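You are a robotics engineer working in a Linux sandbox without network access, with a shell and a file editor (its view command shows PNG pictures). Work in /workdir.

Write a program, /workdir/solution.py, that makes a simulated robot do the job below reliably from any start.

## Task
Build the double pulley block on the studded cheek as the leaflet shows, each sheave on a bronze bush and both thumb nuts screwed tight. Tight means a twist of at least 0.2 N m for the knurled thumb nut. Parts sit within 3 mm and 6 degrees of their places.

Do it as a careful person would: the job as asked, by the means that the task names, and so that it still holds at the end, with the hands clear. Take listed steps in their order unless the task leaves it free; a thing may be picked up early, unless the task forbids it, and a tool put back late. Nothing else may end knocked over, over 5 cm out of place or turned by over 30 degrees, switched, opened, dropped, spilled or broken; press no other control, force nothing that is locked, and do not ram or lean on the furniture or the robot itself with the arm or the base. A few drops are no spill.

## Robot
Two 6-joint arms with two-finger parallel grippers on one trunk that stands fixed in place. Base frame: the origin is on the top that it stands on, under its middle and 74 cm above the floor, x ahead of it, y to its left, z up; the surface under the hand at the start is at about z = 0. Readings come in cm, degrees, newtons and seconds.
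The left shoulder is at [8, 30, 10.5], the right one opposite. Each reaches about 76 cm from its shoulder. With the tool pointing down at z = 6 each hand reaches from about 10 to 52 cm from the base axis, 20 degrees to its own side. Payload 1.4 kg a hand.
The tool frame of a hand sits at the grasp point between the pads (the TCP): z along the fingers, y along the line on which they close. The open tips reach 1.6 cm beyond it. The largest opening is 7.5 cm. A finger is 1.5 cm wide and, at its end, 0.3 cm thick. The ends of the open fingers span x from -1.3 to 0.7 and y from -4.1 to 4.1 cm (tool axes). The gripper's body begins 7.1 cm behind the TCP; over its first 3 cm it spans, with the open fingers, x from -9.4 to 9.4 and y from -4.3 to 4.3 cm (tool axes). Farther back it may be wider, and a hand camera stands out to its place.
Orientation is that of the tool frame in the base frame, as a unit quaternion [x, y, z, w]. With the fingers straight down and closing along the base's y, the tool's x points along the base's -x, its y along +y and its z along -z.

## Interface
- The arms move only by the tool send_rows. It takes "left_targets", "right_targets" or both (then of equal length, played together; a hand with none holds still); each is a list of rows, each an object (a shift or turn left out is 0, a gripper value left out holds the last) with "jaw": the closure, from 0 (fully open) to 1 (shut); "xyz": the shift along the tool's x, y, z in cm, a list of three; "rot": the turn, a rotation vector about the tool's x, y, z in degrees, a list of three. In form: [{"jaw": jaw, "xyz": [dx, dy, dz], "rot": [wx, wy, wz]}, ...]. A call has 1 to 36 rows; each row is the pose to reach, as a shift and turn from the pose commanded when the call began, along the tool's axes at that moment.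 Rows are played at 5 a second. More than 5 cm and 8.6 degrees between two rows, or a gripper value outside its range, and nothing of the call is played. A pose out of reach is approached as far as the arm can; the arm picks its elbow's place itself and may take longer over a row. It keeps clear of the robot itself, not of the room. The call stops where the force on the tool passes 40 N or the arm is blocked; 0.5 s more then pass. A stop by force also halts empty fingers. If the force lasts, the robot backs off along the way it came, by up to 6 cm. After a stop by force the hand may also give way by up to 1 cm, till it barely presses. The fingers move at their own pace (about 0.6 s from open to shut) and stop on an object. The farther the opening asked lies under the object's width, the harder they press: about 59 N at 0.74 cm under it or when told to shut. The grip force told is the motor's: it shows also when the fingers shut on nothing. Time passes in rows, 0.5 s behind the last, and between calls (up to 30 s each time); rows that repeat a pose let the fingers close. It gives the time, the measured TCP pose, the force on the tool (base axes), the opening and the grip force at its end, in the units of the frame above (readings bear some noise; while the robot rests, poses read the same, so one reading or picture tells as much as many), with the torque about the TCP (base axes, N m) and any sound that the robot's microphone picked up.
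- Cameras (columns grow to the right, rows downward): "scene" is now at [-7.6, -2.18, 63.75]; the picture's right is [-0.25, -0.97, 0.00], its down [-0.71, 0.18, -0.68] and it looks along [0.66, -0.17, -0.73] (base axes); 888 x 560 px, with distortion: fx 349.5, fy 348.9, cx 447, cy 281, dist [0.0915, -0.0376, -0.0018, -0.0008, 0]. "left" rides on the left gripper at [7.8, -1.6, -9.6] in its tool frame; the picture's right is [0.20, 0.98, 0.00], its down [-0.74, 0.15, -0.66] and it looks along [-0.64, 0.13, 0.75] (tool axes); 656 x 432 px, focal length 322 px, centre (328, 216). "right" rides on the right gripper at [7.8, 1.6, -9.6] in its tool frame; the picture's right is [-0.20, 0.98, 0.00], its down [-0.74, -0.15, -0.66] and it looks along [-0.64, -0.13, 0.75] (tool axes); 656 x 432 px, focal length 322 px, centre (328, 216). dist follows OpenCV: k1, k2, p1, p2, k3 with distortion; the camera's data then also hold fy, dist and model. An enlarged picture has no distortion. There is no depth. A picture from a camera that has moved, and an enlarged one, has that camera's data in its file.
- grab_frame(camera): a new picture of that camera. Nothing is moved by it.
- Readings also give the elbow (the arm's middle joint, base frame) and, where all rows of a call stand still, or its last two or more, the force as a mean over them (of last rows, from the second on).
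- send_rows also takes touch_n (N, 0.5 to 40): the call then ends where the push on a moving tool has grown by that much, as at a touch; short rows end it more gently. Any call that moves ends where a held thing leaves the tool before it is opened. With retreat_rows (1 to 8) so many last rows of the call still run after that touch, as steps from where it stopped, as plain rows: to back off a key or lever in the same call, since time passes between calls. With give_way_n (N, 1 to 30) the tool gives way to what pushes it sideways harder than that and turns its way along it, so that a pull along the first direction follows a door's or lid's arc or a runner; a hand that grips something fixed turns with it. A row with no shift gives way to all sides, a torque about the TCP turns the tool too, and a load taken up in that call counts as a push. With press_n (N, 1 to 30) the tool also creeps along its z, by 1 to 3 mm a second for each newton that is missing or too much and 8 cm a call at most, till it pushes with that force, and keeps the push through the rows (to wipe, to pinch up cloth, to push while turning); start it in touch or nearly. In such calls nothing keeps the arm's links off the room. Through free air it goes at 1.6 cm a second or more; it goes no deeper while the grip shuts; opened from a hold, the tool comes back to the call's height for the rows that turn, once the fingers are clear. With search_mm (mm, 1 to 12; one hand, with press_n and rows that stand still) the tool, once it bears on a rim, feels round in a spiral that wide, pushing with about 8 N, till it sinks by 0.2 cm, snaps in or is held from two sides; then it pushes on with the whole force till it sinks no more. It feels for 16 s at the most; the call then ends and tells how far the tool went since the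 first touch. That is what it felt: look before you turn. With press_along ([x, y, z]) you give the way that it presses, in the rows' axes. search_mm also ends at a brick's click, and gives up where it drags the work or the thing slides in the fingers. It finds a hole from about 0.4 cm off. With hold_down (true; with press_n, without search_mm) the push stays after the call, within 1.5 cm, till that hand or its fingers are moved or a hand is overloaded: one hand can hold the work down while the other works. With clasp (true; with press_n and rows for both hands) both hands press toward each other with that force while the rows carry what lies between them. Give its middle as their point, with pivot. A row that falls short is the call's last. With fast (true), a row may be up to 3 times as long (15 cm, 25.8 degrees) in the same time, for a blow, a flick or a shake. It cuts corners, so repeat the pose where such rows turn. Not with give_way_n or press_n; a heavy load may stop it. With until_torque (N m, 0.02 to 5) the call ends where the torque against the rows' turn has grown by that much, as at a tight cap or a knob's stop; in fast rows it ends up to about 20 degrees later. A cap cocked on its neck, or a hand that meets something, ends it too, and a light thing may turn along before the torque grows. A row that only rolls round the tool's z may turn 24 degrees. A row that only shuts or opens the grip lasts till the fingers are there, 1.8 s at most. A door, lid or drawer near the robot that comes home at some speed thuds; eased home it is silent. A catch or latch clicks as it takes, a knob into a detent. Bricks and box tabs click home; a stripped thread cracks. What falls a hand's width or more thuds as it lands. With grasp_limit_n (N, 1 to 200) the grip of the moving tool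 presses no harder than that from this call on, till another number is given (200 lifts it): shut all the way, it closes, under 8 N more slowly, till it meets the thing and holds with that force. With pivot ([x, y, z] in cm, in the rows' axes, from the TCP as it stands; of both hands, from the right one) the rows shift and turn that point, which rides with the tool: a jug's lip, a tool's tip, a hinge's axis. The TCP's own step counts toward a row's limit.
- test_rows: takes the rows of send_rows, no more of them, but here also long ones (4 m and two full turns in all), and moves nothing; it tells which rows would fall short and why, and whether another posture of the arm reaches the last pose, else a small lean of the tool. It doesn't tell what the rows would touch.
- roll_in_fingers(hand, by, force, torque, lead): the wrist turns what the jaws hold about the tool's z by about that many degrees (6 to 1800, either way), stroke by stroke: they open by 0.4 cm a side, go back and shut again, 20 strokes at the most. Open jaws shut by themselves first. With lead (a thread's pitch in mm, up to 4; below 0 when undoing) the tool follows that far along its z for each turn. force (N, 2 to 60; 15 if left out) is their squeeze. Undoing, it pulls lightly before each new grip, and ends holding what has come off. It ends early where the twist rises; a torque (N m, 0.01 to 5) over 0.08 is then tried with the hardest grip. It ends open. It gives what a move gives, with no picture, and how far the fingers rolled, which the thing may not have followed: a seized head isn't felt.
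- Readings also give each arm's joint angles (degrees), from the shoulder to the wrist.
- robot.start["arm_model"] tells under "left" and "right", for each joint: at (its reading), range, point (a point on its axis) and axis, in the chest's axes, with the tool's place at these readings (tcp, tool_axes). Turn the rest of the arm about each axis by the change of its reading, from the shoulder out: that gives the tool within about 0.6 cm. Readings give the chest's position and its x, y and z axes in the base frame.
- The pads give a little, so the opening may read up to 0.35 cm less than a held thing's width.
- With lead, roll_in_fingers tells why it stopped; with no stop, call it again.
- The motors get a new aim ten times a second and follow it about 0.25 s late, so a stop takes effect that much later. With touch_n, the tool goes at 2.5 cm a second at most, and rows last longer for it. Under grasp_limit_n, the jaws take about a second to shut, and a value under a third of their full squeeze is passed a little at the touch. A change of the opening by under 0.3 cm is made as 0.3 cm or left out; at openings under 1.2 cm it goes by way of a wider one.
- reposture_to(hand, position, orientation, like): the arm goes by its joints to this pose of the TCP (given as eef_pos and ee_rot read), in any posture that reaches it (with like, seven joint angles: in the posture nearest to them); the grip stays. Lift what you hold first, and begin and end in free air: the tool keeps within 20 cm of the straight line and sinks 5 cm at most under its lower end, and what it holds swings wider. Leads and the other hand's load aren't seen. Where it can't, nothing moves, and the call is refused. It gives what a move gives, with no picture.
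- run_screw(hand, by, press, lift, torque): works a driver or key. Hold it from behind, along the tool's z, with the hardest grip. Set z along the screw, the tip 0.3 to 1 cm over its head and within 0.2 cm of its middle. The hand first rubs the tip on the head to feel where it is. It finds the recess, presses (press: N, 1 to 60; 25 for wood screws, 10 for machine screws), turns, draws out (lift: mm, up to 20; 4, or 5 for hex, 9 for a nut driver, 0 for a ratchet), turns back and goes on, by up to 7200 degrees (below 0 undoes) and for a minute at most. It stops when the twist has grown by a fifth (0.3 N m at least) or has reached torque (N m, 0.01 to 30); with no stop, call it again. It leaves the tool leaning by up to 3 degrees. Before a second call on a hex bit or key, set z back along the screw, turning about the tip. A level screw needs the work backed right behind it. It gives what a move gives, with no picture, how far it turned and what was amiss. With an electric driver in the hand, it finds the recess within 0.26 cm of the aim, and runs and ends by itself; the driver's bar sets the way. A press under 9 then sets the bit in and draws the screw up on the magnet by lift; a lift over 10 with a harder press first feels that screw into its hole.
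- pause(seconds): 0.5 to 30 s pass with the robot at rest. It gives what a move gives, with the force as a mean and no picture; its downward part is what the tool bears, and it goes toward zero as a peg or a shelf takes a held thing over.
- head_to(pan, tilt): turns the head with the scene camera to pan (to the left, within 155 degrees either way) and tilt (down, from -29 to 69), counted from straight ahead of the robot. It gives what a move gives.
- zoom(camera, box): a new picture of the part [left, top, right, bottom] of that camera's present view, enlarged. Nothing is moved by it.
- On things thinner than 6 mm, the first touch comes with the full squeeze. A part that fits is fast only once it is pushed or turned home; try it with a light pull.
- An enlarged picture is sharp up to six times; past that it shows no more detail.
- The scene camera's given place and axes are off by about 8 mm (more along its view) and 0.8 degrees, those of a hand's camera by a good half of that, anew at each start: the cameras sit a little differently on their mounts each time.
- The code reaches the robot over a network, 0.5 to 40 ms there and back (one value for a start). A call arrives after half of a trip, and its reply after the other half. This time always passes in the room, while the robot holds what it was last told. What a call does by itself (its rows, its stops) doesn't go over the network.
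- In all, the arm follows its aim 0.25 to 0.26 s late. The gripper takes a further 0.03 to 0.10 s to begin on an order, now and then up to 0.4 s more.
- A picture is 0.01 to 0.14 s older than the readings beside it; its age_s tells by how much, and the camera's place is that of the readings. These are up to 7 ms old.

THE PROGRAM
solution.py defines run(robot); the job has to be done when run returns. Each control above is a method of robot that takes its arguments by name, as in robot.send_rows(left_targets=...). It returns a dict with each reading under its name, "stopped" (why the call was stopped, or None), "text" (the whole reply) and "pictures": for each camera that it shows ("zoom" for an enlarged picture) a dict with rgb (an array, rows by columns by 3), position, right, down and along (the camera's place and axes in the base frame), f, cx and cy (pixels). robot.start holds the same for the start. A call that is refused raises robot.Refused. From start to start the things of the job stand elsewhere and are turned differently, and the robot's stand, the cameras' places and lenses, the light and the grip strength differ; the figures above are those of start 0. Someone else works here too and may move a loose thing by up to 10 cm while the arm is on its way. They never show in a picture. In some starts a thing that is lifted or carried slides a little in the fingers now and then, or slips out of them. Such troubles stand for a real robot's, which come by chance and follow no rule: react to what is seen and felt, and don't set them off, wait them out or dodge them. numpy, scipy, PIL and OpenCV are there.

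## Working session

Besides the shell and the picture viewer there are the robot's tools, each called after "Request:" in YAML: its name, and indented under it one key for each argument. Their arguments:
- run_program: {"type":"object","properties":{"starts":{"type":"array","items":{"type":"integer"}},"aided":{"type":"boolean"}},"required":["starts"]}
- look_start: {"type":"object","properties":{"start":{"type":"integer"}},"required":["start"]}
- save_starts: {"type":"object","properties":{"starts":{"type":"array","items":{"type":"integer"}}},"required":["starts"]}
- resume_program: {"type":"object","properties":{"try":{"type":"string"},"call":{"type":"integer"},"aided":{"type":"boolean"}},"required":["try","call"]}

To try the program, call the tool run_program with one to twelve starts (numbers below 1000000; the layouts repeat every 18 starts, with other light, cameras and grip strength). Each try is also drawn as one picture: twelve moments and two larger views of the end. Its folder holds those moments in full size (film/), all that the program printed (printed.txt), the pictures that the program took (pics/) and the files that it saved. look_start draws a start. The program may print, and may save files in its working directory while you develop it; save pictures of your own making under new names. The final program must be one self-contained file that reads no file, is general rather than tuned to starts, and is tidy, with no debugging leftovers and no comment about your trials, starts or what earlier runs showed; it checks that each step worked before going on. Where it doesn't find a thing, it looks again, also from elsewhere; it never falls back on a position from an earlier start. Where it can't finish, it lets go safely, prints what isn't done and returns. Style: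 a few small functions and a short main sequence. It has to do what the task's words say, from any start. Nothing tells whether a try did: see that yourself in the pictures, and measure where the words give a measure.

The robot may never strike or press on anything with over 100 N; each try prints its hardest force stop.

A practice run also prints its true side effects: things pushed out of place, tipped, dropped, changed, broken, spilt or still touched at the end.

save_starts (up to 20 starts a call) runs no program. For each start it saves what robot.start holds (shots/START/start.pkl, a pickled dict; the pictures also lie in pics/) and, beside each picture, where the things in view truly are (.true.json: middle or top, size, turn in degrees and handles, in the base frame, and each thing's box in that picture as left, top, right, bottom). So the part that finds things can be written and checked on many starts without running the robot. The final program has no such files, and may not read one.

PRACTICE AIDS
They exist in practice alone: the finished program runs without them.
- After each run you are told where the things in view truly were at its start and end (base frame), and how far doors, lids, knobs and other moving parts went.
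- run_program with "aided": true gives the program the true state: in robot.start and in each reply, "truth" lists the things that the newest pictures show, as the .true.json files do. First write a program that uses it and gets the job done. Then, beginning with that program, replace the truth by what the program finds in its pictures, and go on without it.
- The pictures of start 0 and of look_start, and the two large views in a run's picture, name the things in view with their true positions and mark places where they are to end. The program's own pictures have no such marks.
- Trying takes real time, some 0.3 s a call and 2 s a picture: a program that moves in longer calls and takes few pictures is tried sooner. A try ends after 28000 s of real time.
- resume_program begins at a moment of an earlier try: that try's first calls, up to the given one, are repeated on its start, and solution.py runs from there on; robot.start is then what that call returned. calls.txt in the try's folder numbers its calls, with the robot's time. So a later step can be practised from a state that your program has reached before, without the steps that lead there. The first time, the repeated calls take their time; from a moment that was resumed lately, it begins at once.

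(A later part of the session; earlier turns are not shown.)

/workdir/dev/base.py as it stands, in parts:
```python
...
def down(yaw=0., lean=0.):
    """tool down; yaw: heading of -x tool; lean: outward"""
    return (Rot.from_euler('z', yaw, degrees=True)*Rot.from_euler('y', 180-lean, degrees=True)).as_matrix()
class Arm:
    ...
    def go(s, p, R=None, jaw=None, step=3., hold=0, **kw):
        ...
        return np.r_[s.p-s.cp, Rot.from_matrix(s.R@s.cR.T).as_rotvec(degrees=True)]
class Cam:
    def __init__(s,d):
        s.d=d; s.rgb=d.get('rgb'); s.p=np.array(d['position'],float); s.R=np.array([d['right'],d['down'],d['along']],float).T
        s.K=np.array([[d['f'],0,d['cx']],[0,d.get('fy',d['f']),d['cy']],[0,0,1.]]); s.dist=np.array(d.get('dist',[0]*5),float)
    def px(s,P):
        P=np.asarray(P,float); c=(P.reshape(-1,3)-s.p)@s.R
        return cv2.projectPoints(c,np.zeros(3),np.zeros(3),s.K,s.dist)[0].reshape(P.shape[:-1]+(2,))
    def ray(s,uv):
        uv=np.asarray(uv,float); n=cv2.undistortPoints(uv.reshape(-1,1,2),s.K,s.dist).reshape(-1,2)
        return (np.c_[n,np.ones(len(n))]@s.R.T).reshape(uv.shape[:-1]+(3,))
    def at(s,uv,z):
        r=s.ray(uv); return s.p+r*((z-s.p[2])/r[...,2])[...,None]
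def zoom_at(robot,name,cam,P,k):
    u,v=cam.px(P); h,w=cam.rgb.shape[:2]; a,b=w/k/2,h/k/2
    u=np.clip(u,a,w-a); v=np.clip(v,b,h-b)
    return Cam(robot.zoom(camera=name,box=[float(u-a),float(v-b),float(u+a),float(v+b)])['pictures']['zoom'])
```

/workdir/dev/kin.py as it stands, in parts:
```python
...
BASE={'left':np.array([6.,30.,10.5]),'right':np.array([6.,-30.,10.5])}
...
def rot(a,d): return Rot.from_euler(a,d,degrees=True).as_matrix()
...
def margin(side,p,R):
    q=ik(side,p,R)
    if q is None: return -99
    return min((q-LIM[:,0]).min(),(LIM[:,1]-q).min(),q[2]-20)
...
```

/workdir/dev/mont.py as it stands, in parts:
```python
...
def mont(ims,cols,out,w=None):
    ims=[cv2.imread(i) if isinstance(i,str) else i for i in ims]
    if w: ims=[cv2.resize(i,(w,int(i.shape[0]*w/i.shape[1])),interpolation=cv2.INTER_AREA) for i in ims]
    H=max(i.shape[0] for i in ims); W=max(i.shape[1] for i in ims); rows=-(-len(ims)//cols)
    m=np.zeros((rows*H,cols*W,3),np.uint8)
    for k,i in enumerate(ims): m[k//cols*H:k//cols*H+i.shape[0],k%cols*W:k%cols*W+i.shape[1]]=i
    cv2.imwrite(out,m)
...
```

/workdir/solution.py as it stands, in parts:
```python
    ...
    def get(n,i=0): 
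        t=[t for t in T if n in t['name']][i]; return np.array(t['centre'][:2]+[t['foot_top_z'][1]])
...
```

View /tmp/m1.png

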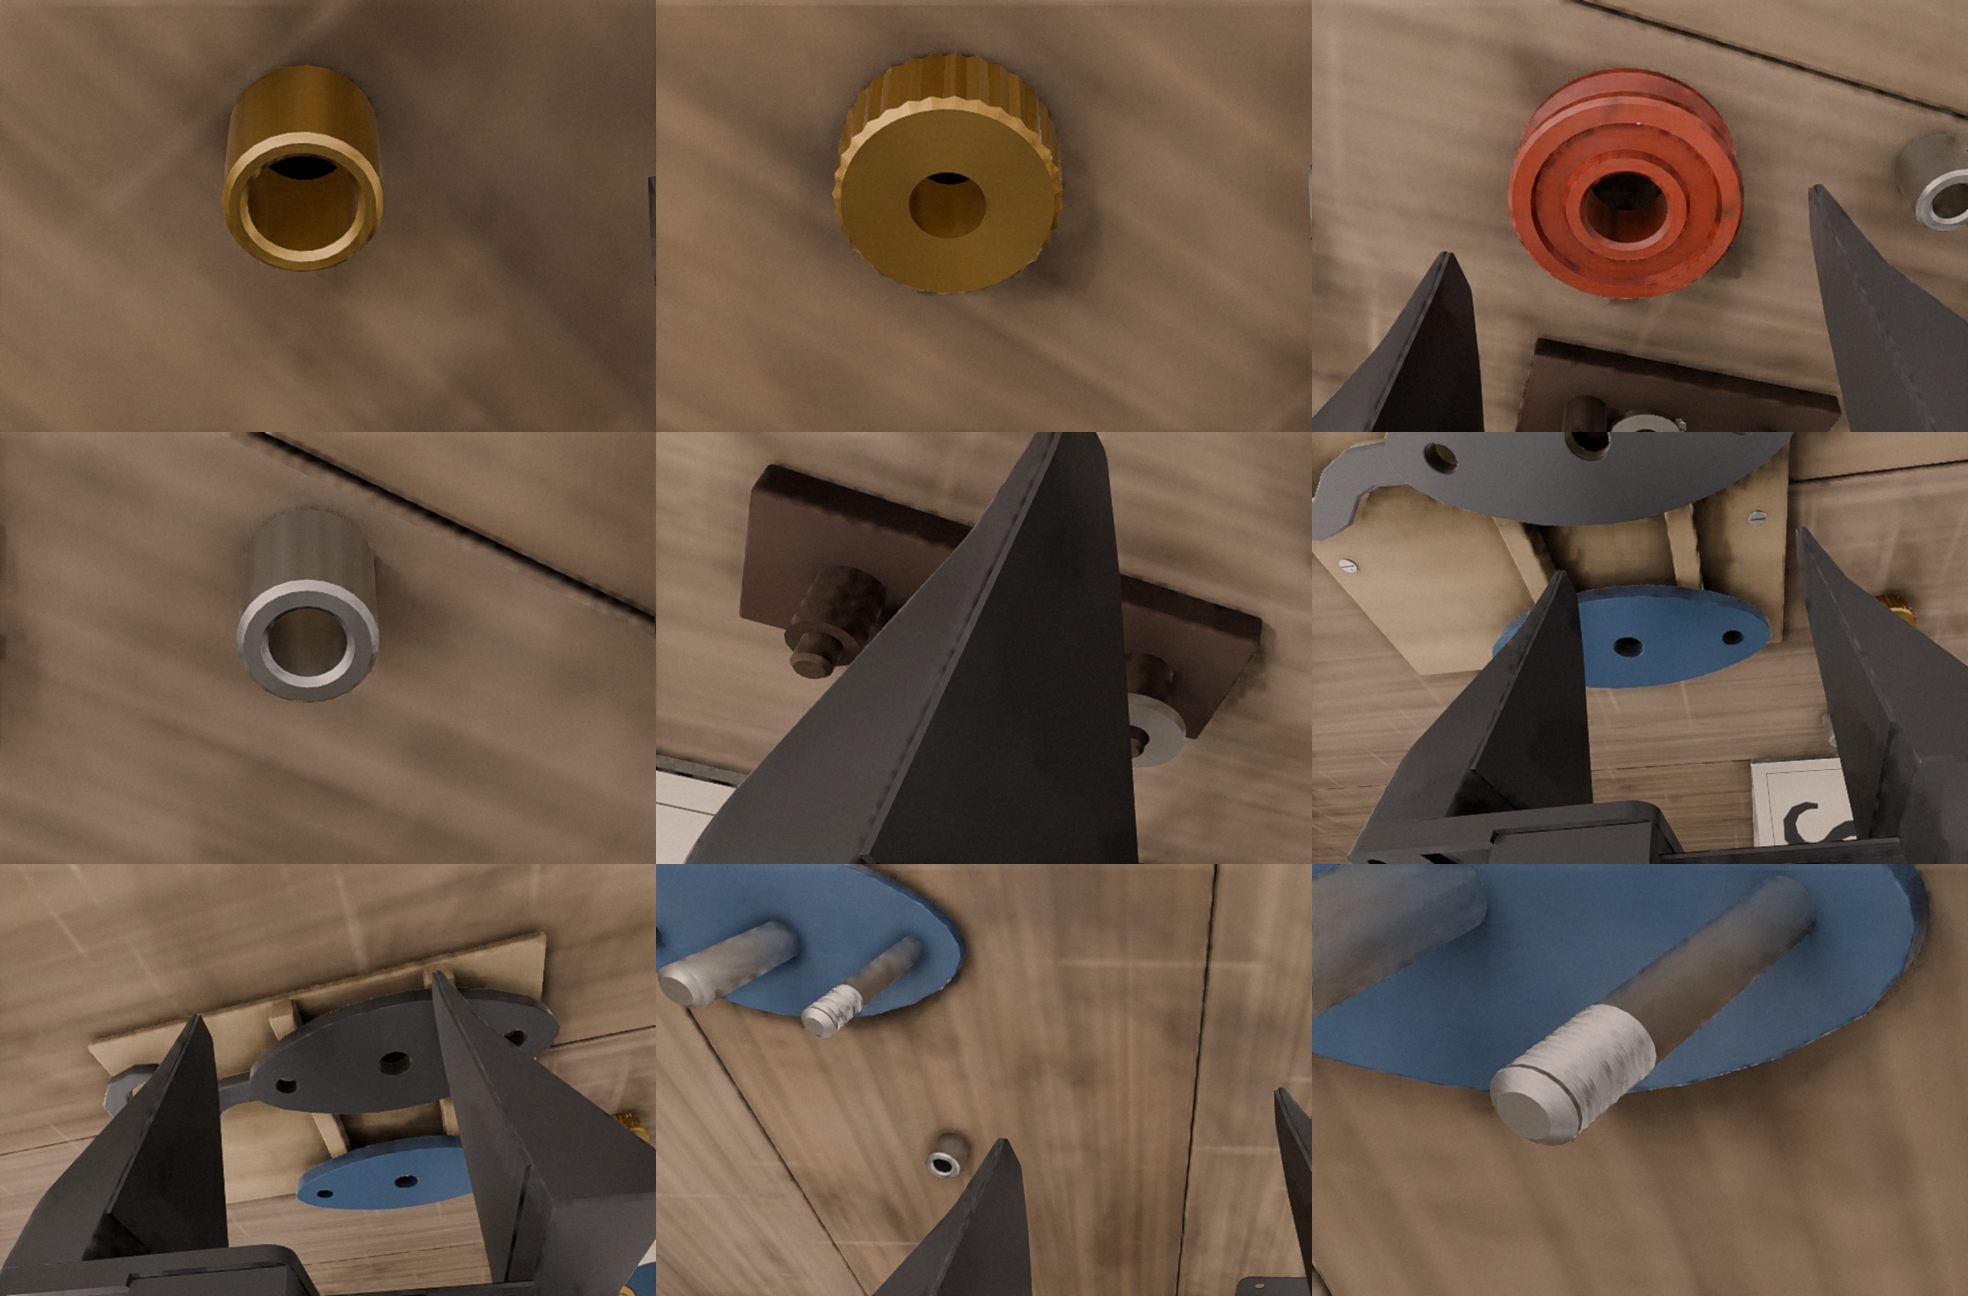

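View /tmp/m.png

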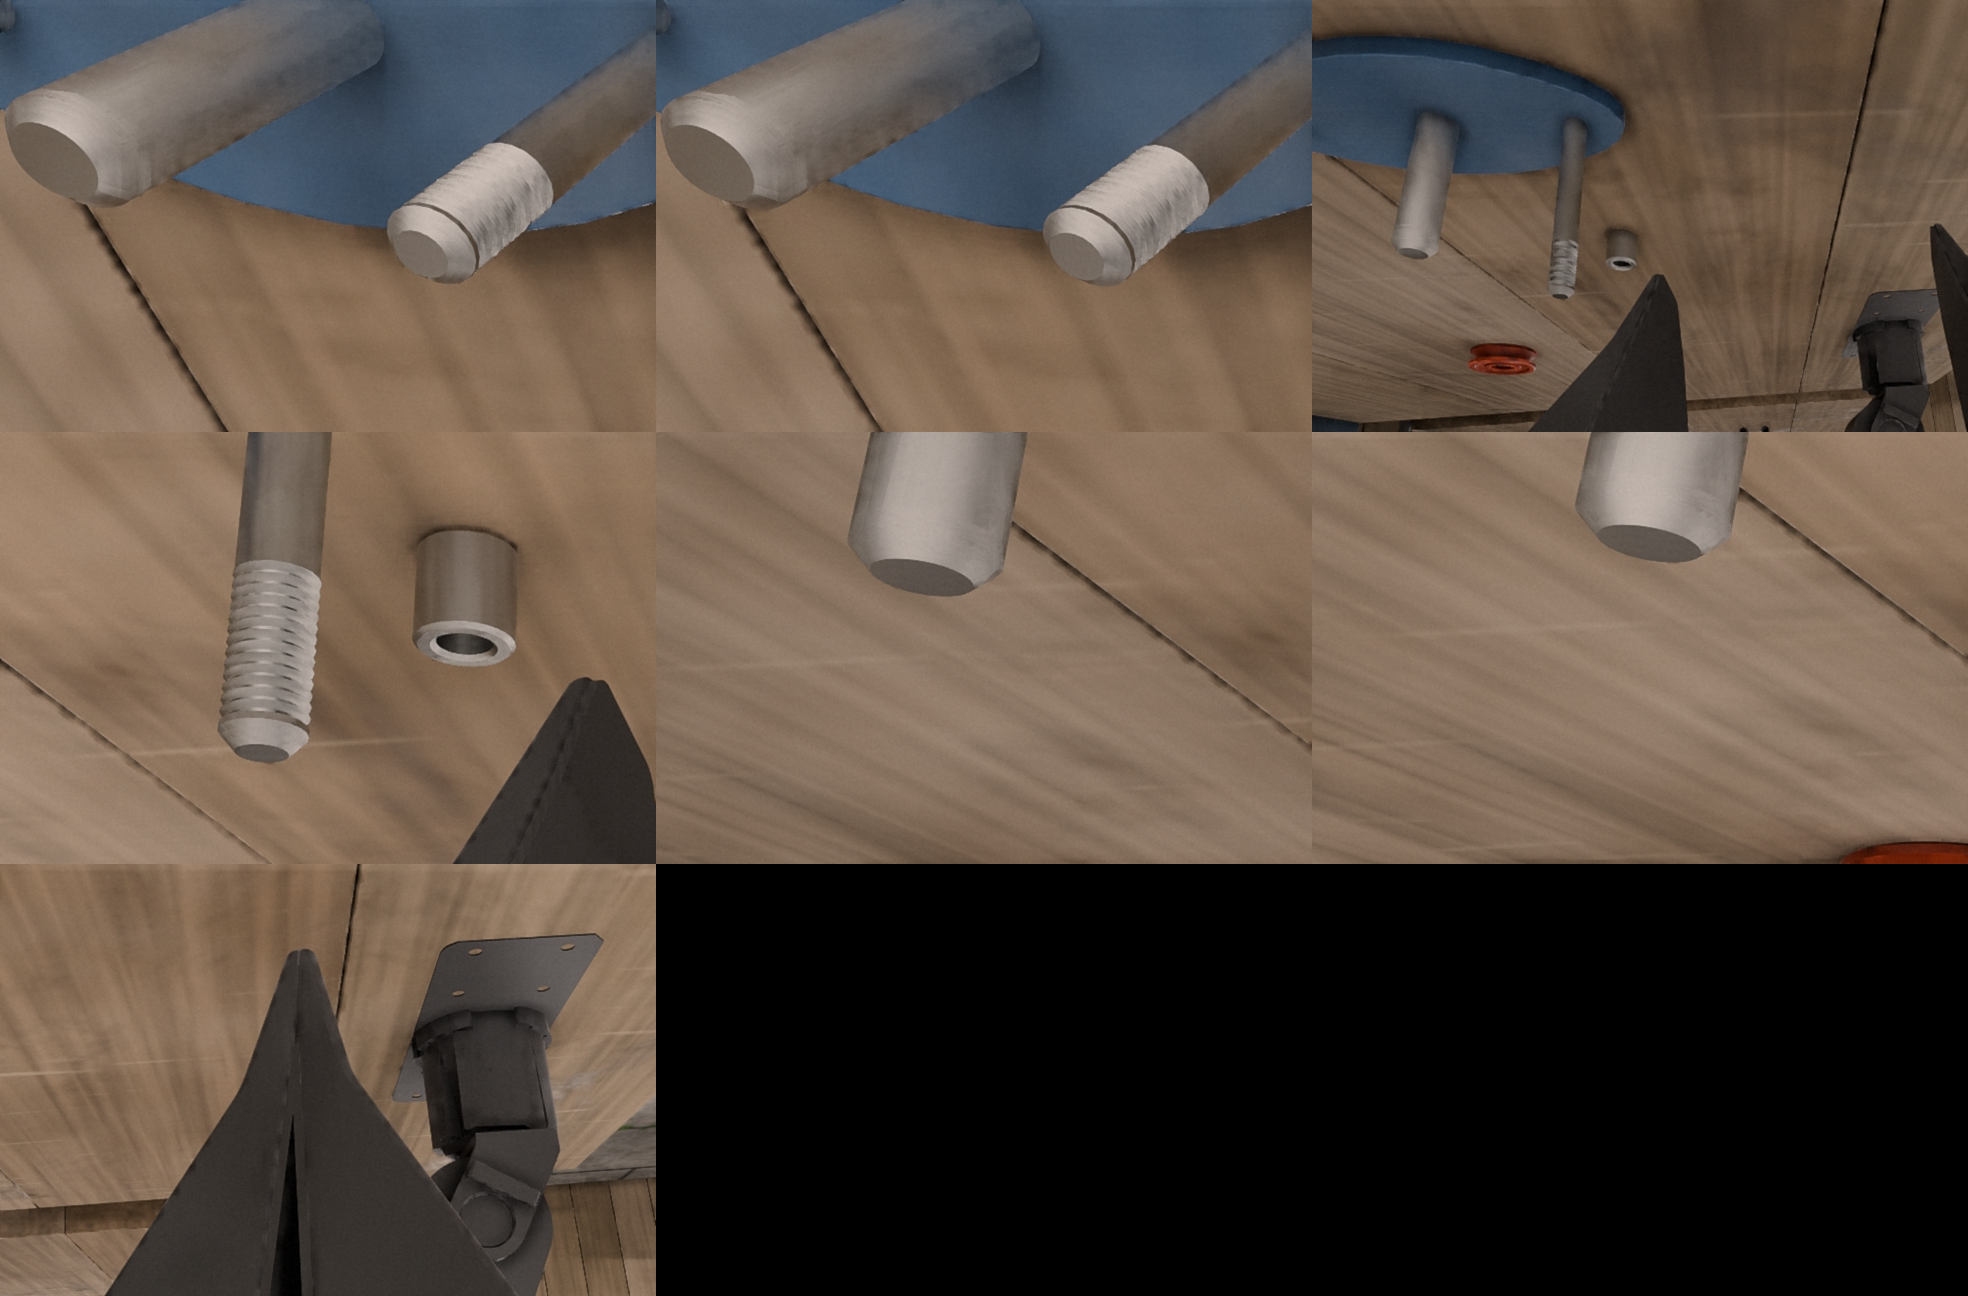

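```bash
cd /workdir
cat > dev/vis0.py <<'E'
import json, numpy as np, cv2
from scipy.spatial.transform import Rotation as Rot
from scipy.optimize import least_squares
np.set_printoptions(precision=3, suppress=True, linewidth=170)
class View:
    def __init__(s,d,rgb=None):
        s.rgb=d['rgb'] if rgb is None else rgb
        s.p=np.array(d['position'],float); s.R=Rot.from_matrix(np.array([d['right'],d['down'],d['along']],float).T).as_matrix()
        s.f=np.array([d['f'],d.get('fy',d['f'])]); s.c=np.array([d['cx'],d['cy']],float)-.5
        lab=cv2.cvtColor(s.rgb.astype(np.float32)/255,cv2.COLOR_RGB2Lab)*np.float32([1,1.5,1.5])
        s.lab=cv2.GaussianBlur(lab,(0,0),0.8)
    def px(s,P):
        c=(P-s.p)@s.R; return c[...,:2]/np.maximum(c[...,2:],.1)*s.f+s.c
    def at(s,uv,z):
        r=np.r_[(np.array(uv)-s.c)/s.f,1]@s.R.T; return s.p+r*(z-s.p[2])/r[2]
def load(f): return View(json.load(open(f[:-3]+'json')),cv2.imread(f)[:,:,::-1].copy())
def circle(r,z,n=48,x=0,b=None):
    t=np.arange(n)*2*np.pi/n; b=r if b is None else b
    return np.c_[x+r*np.cos(t),b*np.sin(t),z+0*t],np.c_[-r*np.sin(t),b*np.cos(t),0*t]/r
def sides(r,z0,z1,eye,n=8,x=0):
    d=eye[:2]-[x,0]; a=np.arctan2(d[1],d[0]); h=np.arccos(min(r/np.hypot(*d),1))
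    P=np.array([[x+r*np.cos(a+s*h),r*np.sin(a+s*h),z] for s in(-1,1) for z in np.linspace(z0,z1,n+2)[1:-1]])
    return P,np.tile([0,0,1.],(len(P),1))
def table(v,uv,n,w):
    k=np.arange(-w-1,w+2); t=n@[[0,1],[-1,0]]
    prof=sum(cv2.remap(v.lab,(uv[:,None]+o*t[:,None]+n[:,None]*k[None,:,None]).astype(np.float32),None,cv2.INTER_LINEAR,borderMode=cv2.BORDER_REPLICATE) for o in(-1.2,0,1.2))/3
    return np.linalg.norm(prof[:,2:]-prof[:,:-2],axis=2)
def normals(v,P,T):
    uv=v.px(P); t=v.px(P+.01*T)-uv; t/=np.linalg.norm(t,axis=1)[:,None]+1e-9
    return uv,t@[[0,1],[-1,0]]
def peaks(E,w,near):
    k=np.arange(-w,w+1); pk=np.zeros_like(E,bool); pk[:,1:-1]=(E[:,1:-1]>=E[:,:-2])&(E[:,1:-1]>E[:,2:])
    S=np.where(pk,E/(E+4)*np.exp(-.5*(k/near)**2),0); j=np.clip(S.argmax(1),1,2*w-1); i=np.arange(len(E))
    a,b,c=E[i,j-1],E[i,j],E[i,j+1]
    return k[j]+np.clip(.5*(a-c)/np.minimum(a-2*b+c,-1e-6),-.5,.5), np.where(S.max(1)>.05,b,0)
def fit(items,x0,sig,stages=(8,4,2,1.5,1.5),cem=0,verbose=False):
    """items(x, frozen) -> list of (view,P,T,vis); generic calibration fit"""
    x=np.array(x0,float); sig=np.array(sig,float); rng=np.random.default_rng(0); x0=x.copy()
    def lin(x):
        it=items(x); M=[];base=[]
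        for v,P,T,vis in it:
            uv,n=normals(v,P,T); h,w=v.rgb.shape[:2]
            m=vis&(uv>2).all(1)&(uv<[w-3,h-3]).all(1); M.append(m); base.append((v,uv[m],n[m]))
        J=[]
        for k in range(len(x)):
            y=x.copy(); y[k]+=sig[k]*1e-3
            J.append(np.concatenate([((v.px(P[m])-uv)*n).sum(1) for (v,P,T,_),m,(_,uv,n) in zip(items(y),M,base)])*1e3)
        return base,np.array(J).T
    for rep in range(cem):
        base,J=lin(x); sc=.4**rep; w=int(np.clip(2.5*sc*np.linalg.norm(J,axis=1).max(),6,150))
        E=np.vstack([table(v,uv,n,w) for v,uv,n in base if len(uv)]); E=E/(E+6)
        mu=np.zeros(len(x)); C=np.eye(len(x))*sc*sc
        for it in range(12):
            D=rng.multivariate_normal(mu,C,1500); s=np.sqrt(np.einsum('ij,jk,ik->i',J,C,J).mean())
            Es=cv2.GaussianBlur(E,(0,1),max(s/5,.5))
            o=np.clip(np.rint(D@J.T).astype(int)+w,0,2*w); S=Es[np.arange(len(E)),o].mean(1)
            B=D[np.argsort(-S)[:60]]; mu=B.mean(0); C=np.cov(B.T)*1.1+1e-8*np.eye(len(x))
        x=x+mu*sig
    for near in stages:
        base,J=lin(x); w=int(near*2.5)+2
        d,e=peaks(np.vstack([table(v,uv,n,w) for v,uv,n in base if len(uv)]),w,near)
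        wt=e/(e+6); dx=np.zeros(len(x))
        for it in range(8):
            W=wt/(1+((d-J@dx)/(near*.5))**2)**2
            dx=np.linalg.solve(J.T@(J*W[:,None])+np.eye(len(x))*.3,J.T@(W*d)-.3*(x-x0)/sig)
        x=x+dx*sig
    r=d-J@dx
    cov=np.linalg.inv(J.T@(J*W[:,None])+np.eye(len(x))*.3)
    return x,float(np.mean((abs(r)<1)&(e>2))),np.sqrt(np.diag(cov))*sig*.5
def draw(v,P,vis,k=2,box=None):
    im=cv2.resize(v.rgb[:,:,::-1],None,fx=k,fy=k,interpolation=cv2.INTER_CUBIC)
    uv=(v.px(P[vis])+.5)*k-.5
    for u in uv: cv2.circle(im,tuple(np.clip(np.rint(u*16),-1e6,1e6).astype(int).tolist()),14,(0,255,0),-1,cv2.LINE_AA,4)
    lo=np.maximum(uv.min(0)-20,0).astype(int); hi=(uv.max(0)+20).astype(int)
    return im[lo[1]:hi[1],lo[0]:hi[0]]
E
cat > dev/geo1.py <<'E'
import sys; sys.path.insert(0,'/workdir/dev')
from vis0 import *; from mont import mont
def ringmodel(ro,h,circs,eye):
    P,T,V=[],[],[]
    for r,z,kind in circs:
        p,t=circle(r,z); out=((eye[:2]-p[:,:2])*p[:,:2]).sum(1)/np.linalg.norm(eye-p,axis=1)/r
        vis={'all':out>-9,'near':out>0,'far':out<0}[kind]; P.append(p);T.append(t);V.append(vis)
    p,t=sides(ro,0.1,h-.1,eye); P.append(p);T.append(t);V.append(np.ones(len(p),bool))
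    return np.vstack(P),np.vstack(T),np.concatenate(V)
S={'bush':('005',(303,201),1.8,.875,lambda g:[(.875,1.8-g[0],'all'),(.875-g[0],1.8,'all'),(g[1]+g[2],1.8,'all'),(g[1],1.8-g[2],'far'),(.875-g[0],0,'near')],[.06,.62,.06]),
'spacer':('022',(308,210),1.8,.8,lambda g:[(.8,1.8-g[0],'all'),(.8-g[0],1.8,'all'),(g[1]+g[2],1.8,'all'),(g[1],1.8-g[2],'far')],[.07,.44,.08]),
'nut':('011',(292,205),1.2,1.28,lambda g:[(g[0],1.2,'all'),(g[1],1.2,'all'),(g[2],0.05,'near')],[1.2,.44,1.28]),
'sheave':('017',(315,205),1.65,2.65,lambda g:[(2.65,1.65-g[0],'all'),(2.65-g[0],1.65,'all'),(g[1],1.65,'all'),(g[2],1.65,'all'),(g[3],1.65,'all'),(g[4],1.55,'far'),(2.65,g[0],'near')],[.08,2.13,1.39,1.05,.92])}
ims=[]
for name,(f,uv,h,ro,circ,g0) in S.items():
    v=load(f'runs/006_start0/pics/{f}_zoom.png'); c=v.at(uv,h)-[0,0,h]
    def items(x):
        R=Rot.from_rotvec([x[3],x[4],0]).as_matrix(); top=c+x[:3]+[0,0,h]; o=top-R@[0,0,h]
        P,T,V=ringmodel(ro,h,circ(x[5:]),(v.p-o)@R)
        return [(v,P@R.T+o,T@R.T,V)]
    x,q,sd=fit(items,[0]*5+g0,[.3,.3,.3,.04,.04]+[.001]*len(g0),cem=2,stages=(2,))
    x,q,sd=fit(items,x,[.3,.3,.3,.04,.04]+[.03]*len(g0),stages=(3,2,2,1.5))
    print(name,x[:3],np.degrees(x[3:5]),x[5:],q,sd)
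    _,P,T,V=items(x)[0]; ims.append(draw(v,P,V))
mont(ims,4,'/tmp/m.png')
E
python3 dev/geo1.py
```

```text
bush [-0.095 -0.112  0.402] [-0.27   0.534] [0.082 0.596 0.083] 0.7932692307692307 [0.005 0.006 0.014 0.002 0.002 0.001 0.002 0.001]
spacer [ 0.111  0.042 -0.081] [-0.263  0.507] [0.086 0.439 0.087] 0.8810810810810811 [0.011 0.005 0.019 0.003 0.004 0.001 0.001 0.001]
nut [-0.007 -0.015  0.038] [-0.517  0.573] [1.186 0.429 1.252] 0.8656716417910447 [0.01  0.007 0.019 0.003 0.004 0.003 0.001 0.004]
sheave [ 0.305  0.052 -0.196] [-0.287  0.6  ] [0.101 2.142 1.351 1.053 0.915] 0.8870431893687708 [0.005 0.002 0.01  0.002 0.002 0.003 0.003 0.003 0.003 0.004]
```

View /tmp/m.png

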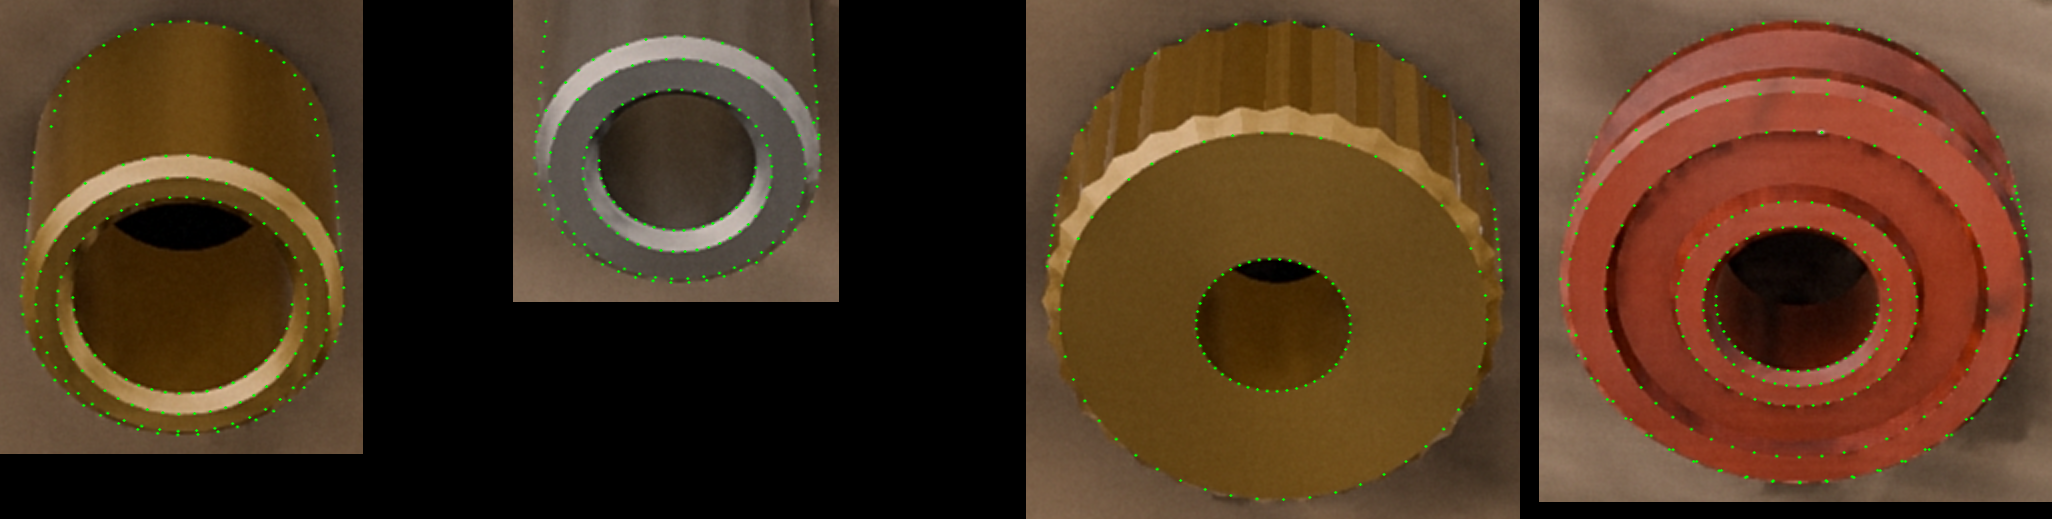

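```bash
cd /workdir; python3 - <<'E'
import re
s=open('dev/base.py').read()
s=s.replace("class Cam:", '''    def to(s, p, R=None, jaw=None, step=3., hold=0, **kw):
        R = s.R if R is None else R
        s.cp,s.cR=s.p.copy(),s.R.copy()
        return s.go(p,R,jaw,step,hold,**kw)
class Cam:''')
open('dev/base.py','w').write(s)
E
cat > solution.py <<'E'
import sys; sys.path.insert(0,'/workdir/dev')
from base import *
import kin
def run(robot):
    T=robot.start['truth']; rng=np.random.default_rng(3)
    pts=[(t['name'],np.array(t['centre'])) for t in T if 'leaflet' not in t['name']]
    ch=[t for t in T if 'studded' in t['name']][0]; u=np.array([np.cos(np.radians(ch['yaw'])),np.sin(np.radians(ch['yaw'])),0])
    pts+=[('stud',np.array(ch['centre'])+k*4.8*u+[0,0,2.5]) for k in(-1,1)]+[('stud',np.array(ch['centre'])+[0,0,1.5])]
    a=Arm(robot,'right'); side='right'; log=[]; n=0
    while n<9:
        p=np.array([rng.uniform(22,42),rng.uniform(-22,4) if n<7 else rng.uniform(-36,-26),rng.uniform(11,14)])
        d=p[:2]-kin.BASE[side][:2]; az=np.degrees(np.arctan2(d[1],d[0]))
        R=kin.rot('z',az)@kin.rot('y',-rng.uniform(-15,5))@kin.rot('z',rng.uniform(-100,100))@kin.rot('y',180)
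        if kin.margin(side,p,R)<3: continue
        cp=p+R@[7.8,1.6,-9.6]; cR=R@np.array([[-.2,.98,0],[-.74,-.15,-.66],[-.64,-.13,.75]]).T
        good=[]
        for nm,P in pts:
            c=(P-cp)@cR; uv=c[:2]/c[2]*322+[328,216]
            if c[2]>0 and 30<uv[0]<626 and 25<uv[1]<(330 if 260<uv[0]<410 else 150): good.append((nm,P,np.linalg.norm(c)))
        if len(good)<(6 if n<7 else 4): continue
        n+=1
        a.to([a.p[0],a.p[1],13]); a.to(p,R); a.to(p,R)
        c=Cam(robot.grab_frame(camera=side)['pictures'][side]); views=[('wide',None,c.d)]
        for nm,P,dist in good:
            size={'studded cheek':16,'hook plate':24,'top cheek':17,'rope sheave':9}.get(nm,5)
            k=np.clip(432/(size/dist*322),1,6)
            if k>1.3: views.append((nm,P,zoom_at(robot,side,c,P,k).d))
        log.append(dict(p=a.p,R=a.R,q=a.q,views=views))
    pickle.dump(log,open('log.pkl','wb'))
    sc=Cam(robot.start['pictures']['scene'])
    a.to([24,-8,13],down(0)); a.to([24,-8,13],down(90),jaw=.7,hold=3)
    b=Arm(robot,'left')
    b.to([24,12,13],down(-90,0)); b.to([24,8,8],down(-90,30))
    out=[]
    for yaw,j in((0,.7),(0,1),(0,0),(40,.7),(90,.7)):
        a.to([24,-6,7],down(yaw),jaw=j,hold=4)
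        c=Cam(robot.grab_frame(camera='left')['pictures']['left']); z=zoom_at(robot,'left',c,a.p+[0,0,2],2.5)
        out.append(dict(p=a.p,R=a.R,open=a.open,wide=c.d,zoom=z.d,own=robot.grab_frame(camera='right')['pictures']['right']))
    pickle.dump(out,open('fing.pkl','wb'))
E
sed -i 's/a.to(\[24,-8,13\],down(0)); a.to(\[24,-8,13\],down(90),jaw=.7,hold=3)/a.to([14,-8,13],down(60))/; s/b.to(\[24,12,13\],down(-90,0)); b.to(\[24,8,8\],down(-90,30))/b.to([14,12,13],down(-90,0)); b.to([14,7,8],down(-90,30))/; s/a.to(\[24,-6,7\],down(yaw)/a.to([14,-8,9],down(yaw)/' solution.py
```

```text
(no output)
```

Request:
run_program:
  starts: [0]
  aided: true

```text
start 0: the program ran to its end; ended at 56 s after 119 calls; force stops 0; side effects: none; picture: runs/007_start0/film.png
truly, at the start (base frame, cm): studded cheek middle [29.1, -0.1, 3.9], turned 178.0 degrees; hook plate middle [31.5, -37.9, 2.2], turned -90.0 degrees; top cheek middle [40.7, -35.3, 2.2], turned -90.0 degrees; bronze bush middle [19.9, -7.0, 0.9], turned 19.0 degrees; rope sheave middle [38.5, -13.8, 0.8], turned -9.0 degrees; steel spacer middle [51.5, -24.3, 0.9], turned -141.0 degrees; steel spacer middle [25.6, 9.7, 0.9], turned 48.0 degrees; bronze bush middle [51.7, 5.1, 0.9], turned 147.0 degrees; rope sheave middle [42.2, 29.6, 0.8], turned -131.0 degrees; steel spacer middle [42.1, 3.0, 0.9], turned -108.0 degrees; steel spacer middle [36.2, -7.0, 0.9], turned 90.0 degrees; thick washer middle [46.5, -7.0, 2.3], turned -90.0 degrees; thick washer middle [47.1, -10.9, 0.9], turned -89.0 degrees; knurled thumb nut middle [20.9, -14.1, 0.6], turned -69.0 degrees; knurled thumb nut middle [42.5, -23.1, 0.6], turned 21.0 degrees; pulley leaflet middle [65.8, -8.9, 13.3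], turned -90.0 degrees
truly, at the end (base frame, cm): studded cheek middle [29.1, -0.1, 3.9], turned 178.0 degrees; hook plate middle [31.5, -37.9, 2.2], turned -90.0 degrees; top cheek middle [40.7, -35.3, 2.2], turned -90.0 degrees; bronze bush middle [19.9, -7.0, 0.9], turned 19.0 degrees; rope sheave middle [38.5, -13.8, 0.8], turned -9.0 degrees; steel spacer middle [51.5, -24.3, 0.9], turned -141.0 degrees; steel spacer middle [25.6, 9.7, 0.9], turned 48.0 degrees; bronze bush middle [51.7, 5.1, 0.9], turned 147.0 degrees; rope sheave middle [42.2, 29.6, 0.8], turned -131.0 degrees; steel spacer middle [42.1, 3.0, 0.9], turned -108.0 degrees; steel spacer middle [36.2, -7.0, 0.9], turned 90.0 degrees; thick washer middle [46.5, -7.0, 2.3], turned -90.0 degrees; thick washer middle [47.1, -10.9, 0.9], turned -89.0 degrees; knurled thumb nut middle [20.9, -14.1, 0.6], turned -69.0 degrees
```

```bash
cd /workdir; python3 - <<'E'
import sys; sys.path.insert(0,'dev')
import pickle; from mont import mont
o=pickle.load(open('runs/007_start0/fing.pkl','rb'))
mont([x['zoom']['rgb'][:,:,::-1] for x in o]+[o[0]['wide']['rgb'][:,:,::-1]],3,'/tmp/m.png',560)
l=pickle.load(open('runs/007_start0/log.pkl','rb'))
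for x in l: print(x['p'],[v[0][:7] for v in x['views']])
E
```

```text
[30.66 -9.58 11.5 ] ['wide', 'rope sh', 'steel s', 'steel s', 'steel s', 'knurled', 'knurled', 'stud']
[29.7  -8.6  12.29] ['wide', 'studded', 'bronze ', 'rope sh', 'steel s', 'steel s', 'thick w', 'stud', 'stud']
[27.51 -7.38 12.3 ] ['wide', 'studded', 'rope sh', 'steel s', 'thick w', 'knurled', 'knurled', 'stud']
[32.5  -7.51 11.73] ['wide', 'rope sh', 'steel s', 'steel s', 'steel s', 'knurled', 'knurled', 'stud']
[ 28.13 -12.42  13.3 ] ['wide', 'studded', 'rope sh', 'steel s', 'knurled', 'stud', 'stud', 'stud']
[23.45  0.54 13.58] ['wide', 'studded', 'bronze ', 'steel s', 'steel s', 'thick w', 'thick w', 'knurled', 'stud', 'stud', 'stud']
[ 35.18 -17.92  12.68] ['wide', 'bronze ', 'rope sh', 'steel s', 'steel s', 'thick w', 'thick w', 'knurled']
[ 30.95 -29.7   13.04] ['wide', 'steel s', 'knurled', 'knurled']
[ 31.55 -27.94  11.6 ] ['wide', 'hook pl', 'top che', 'rope sh', 'steel s']
```

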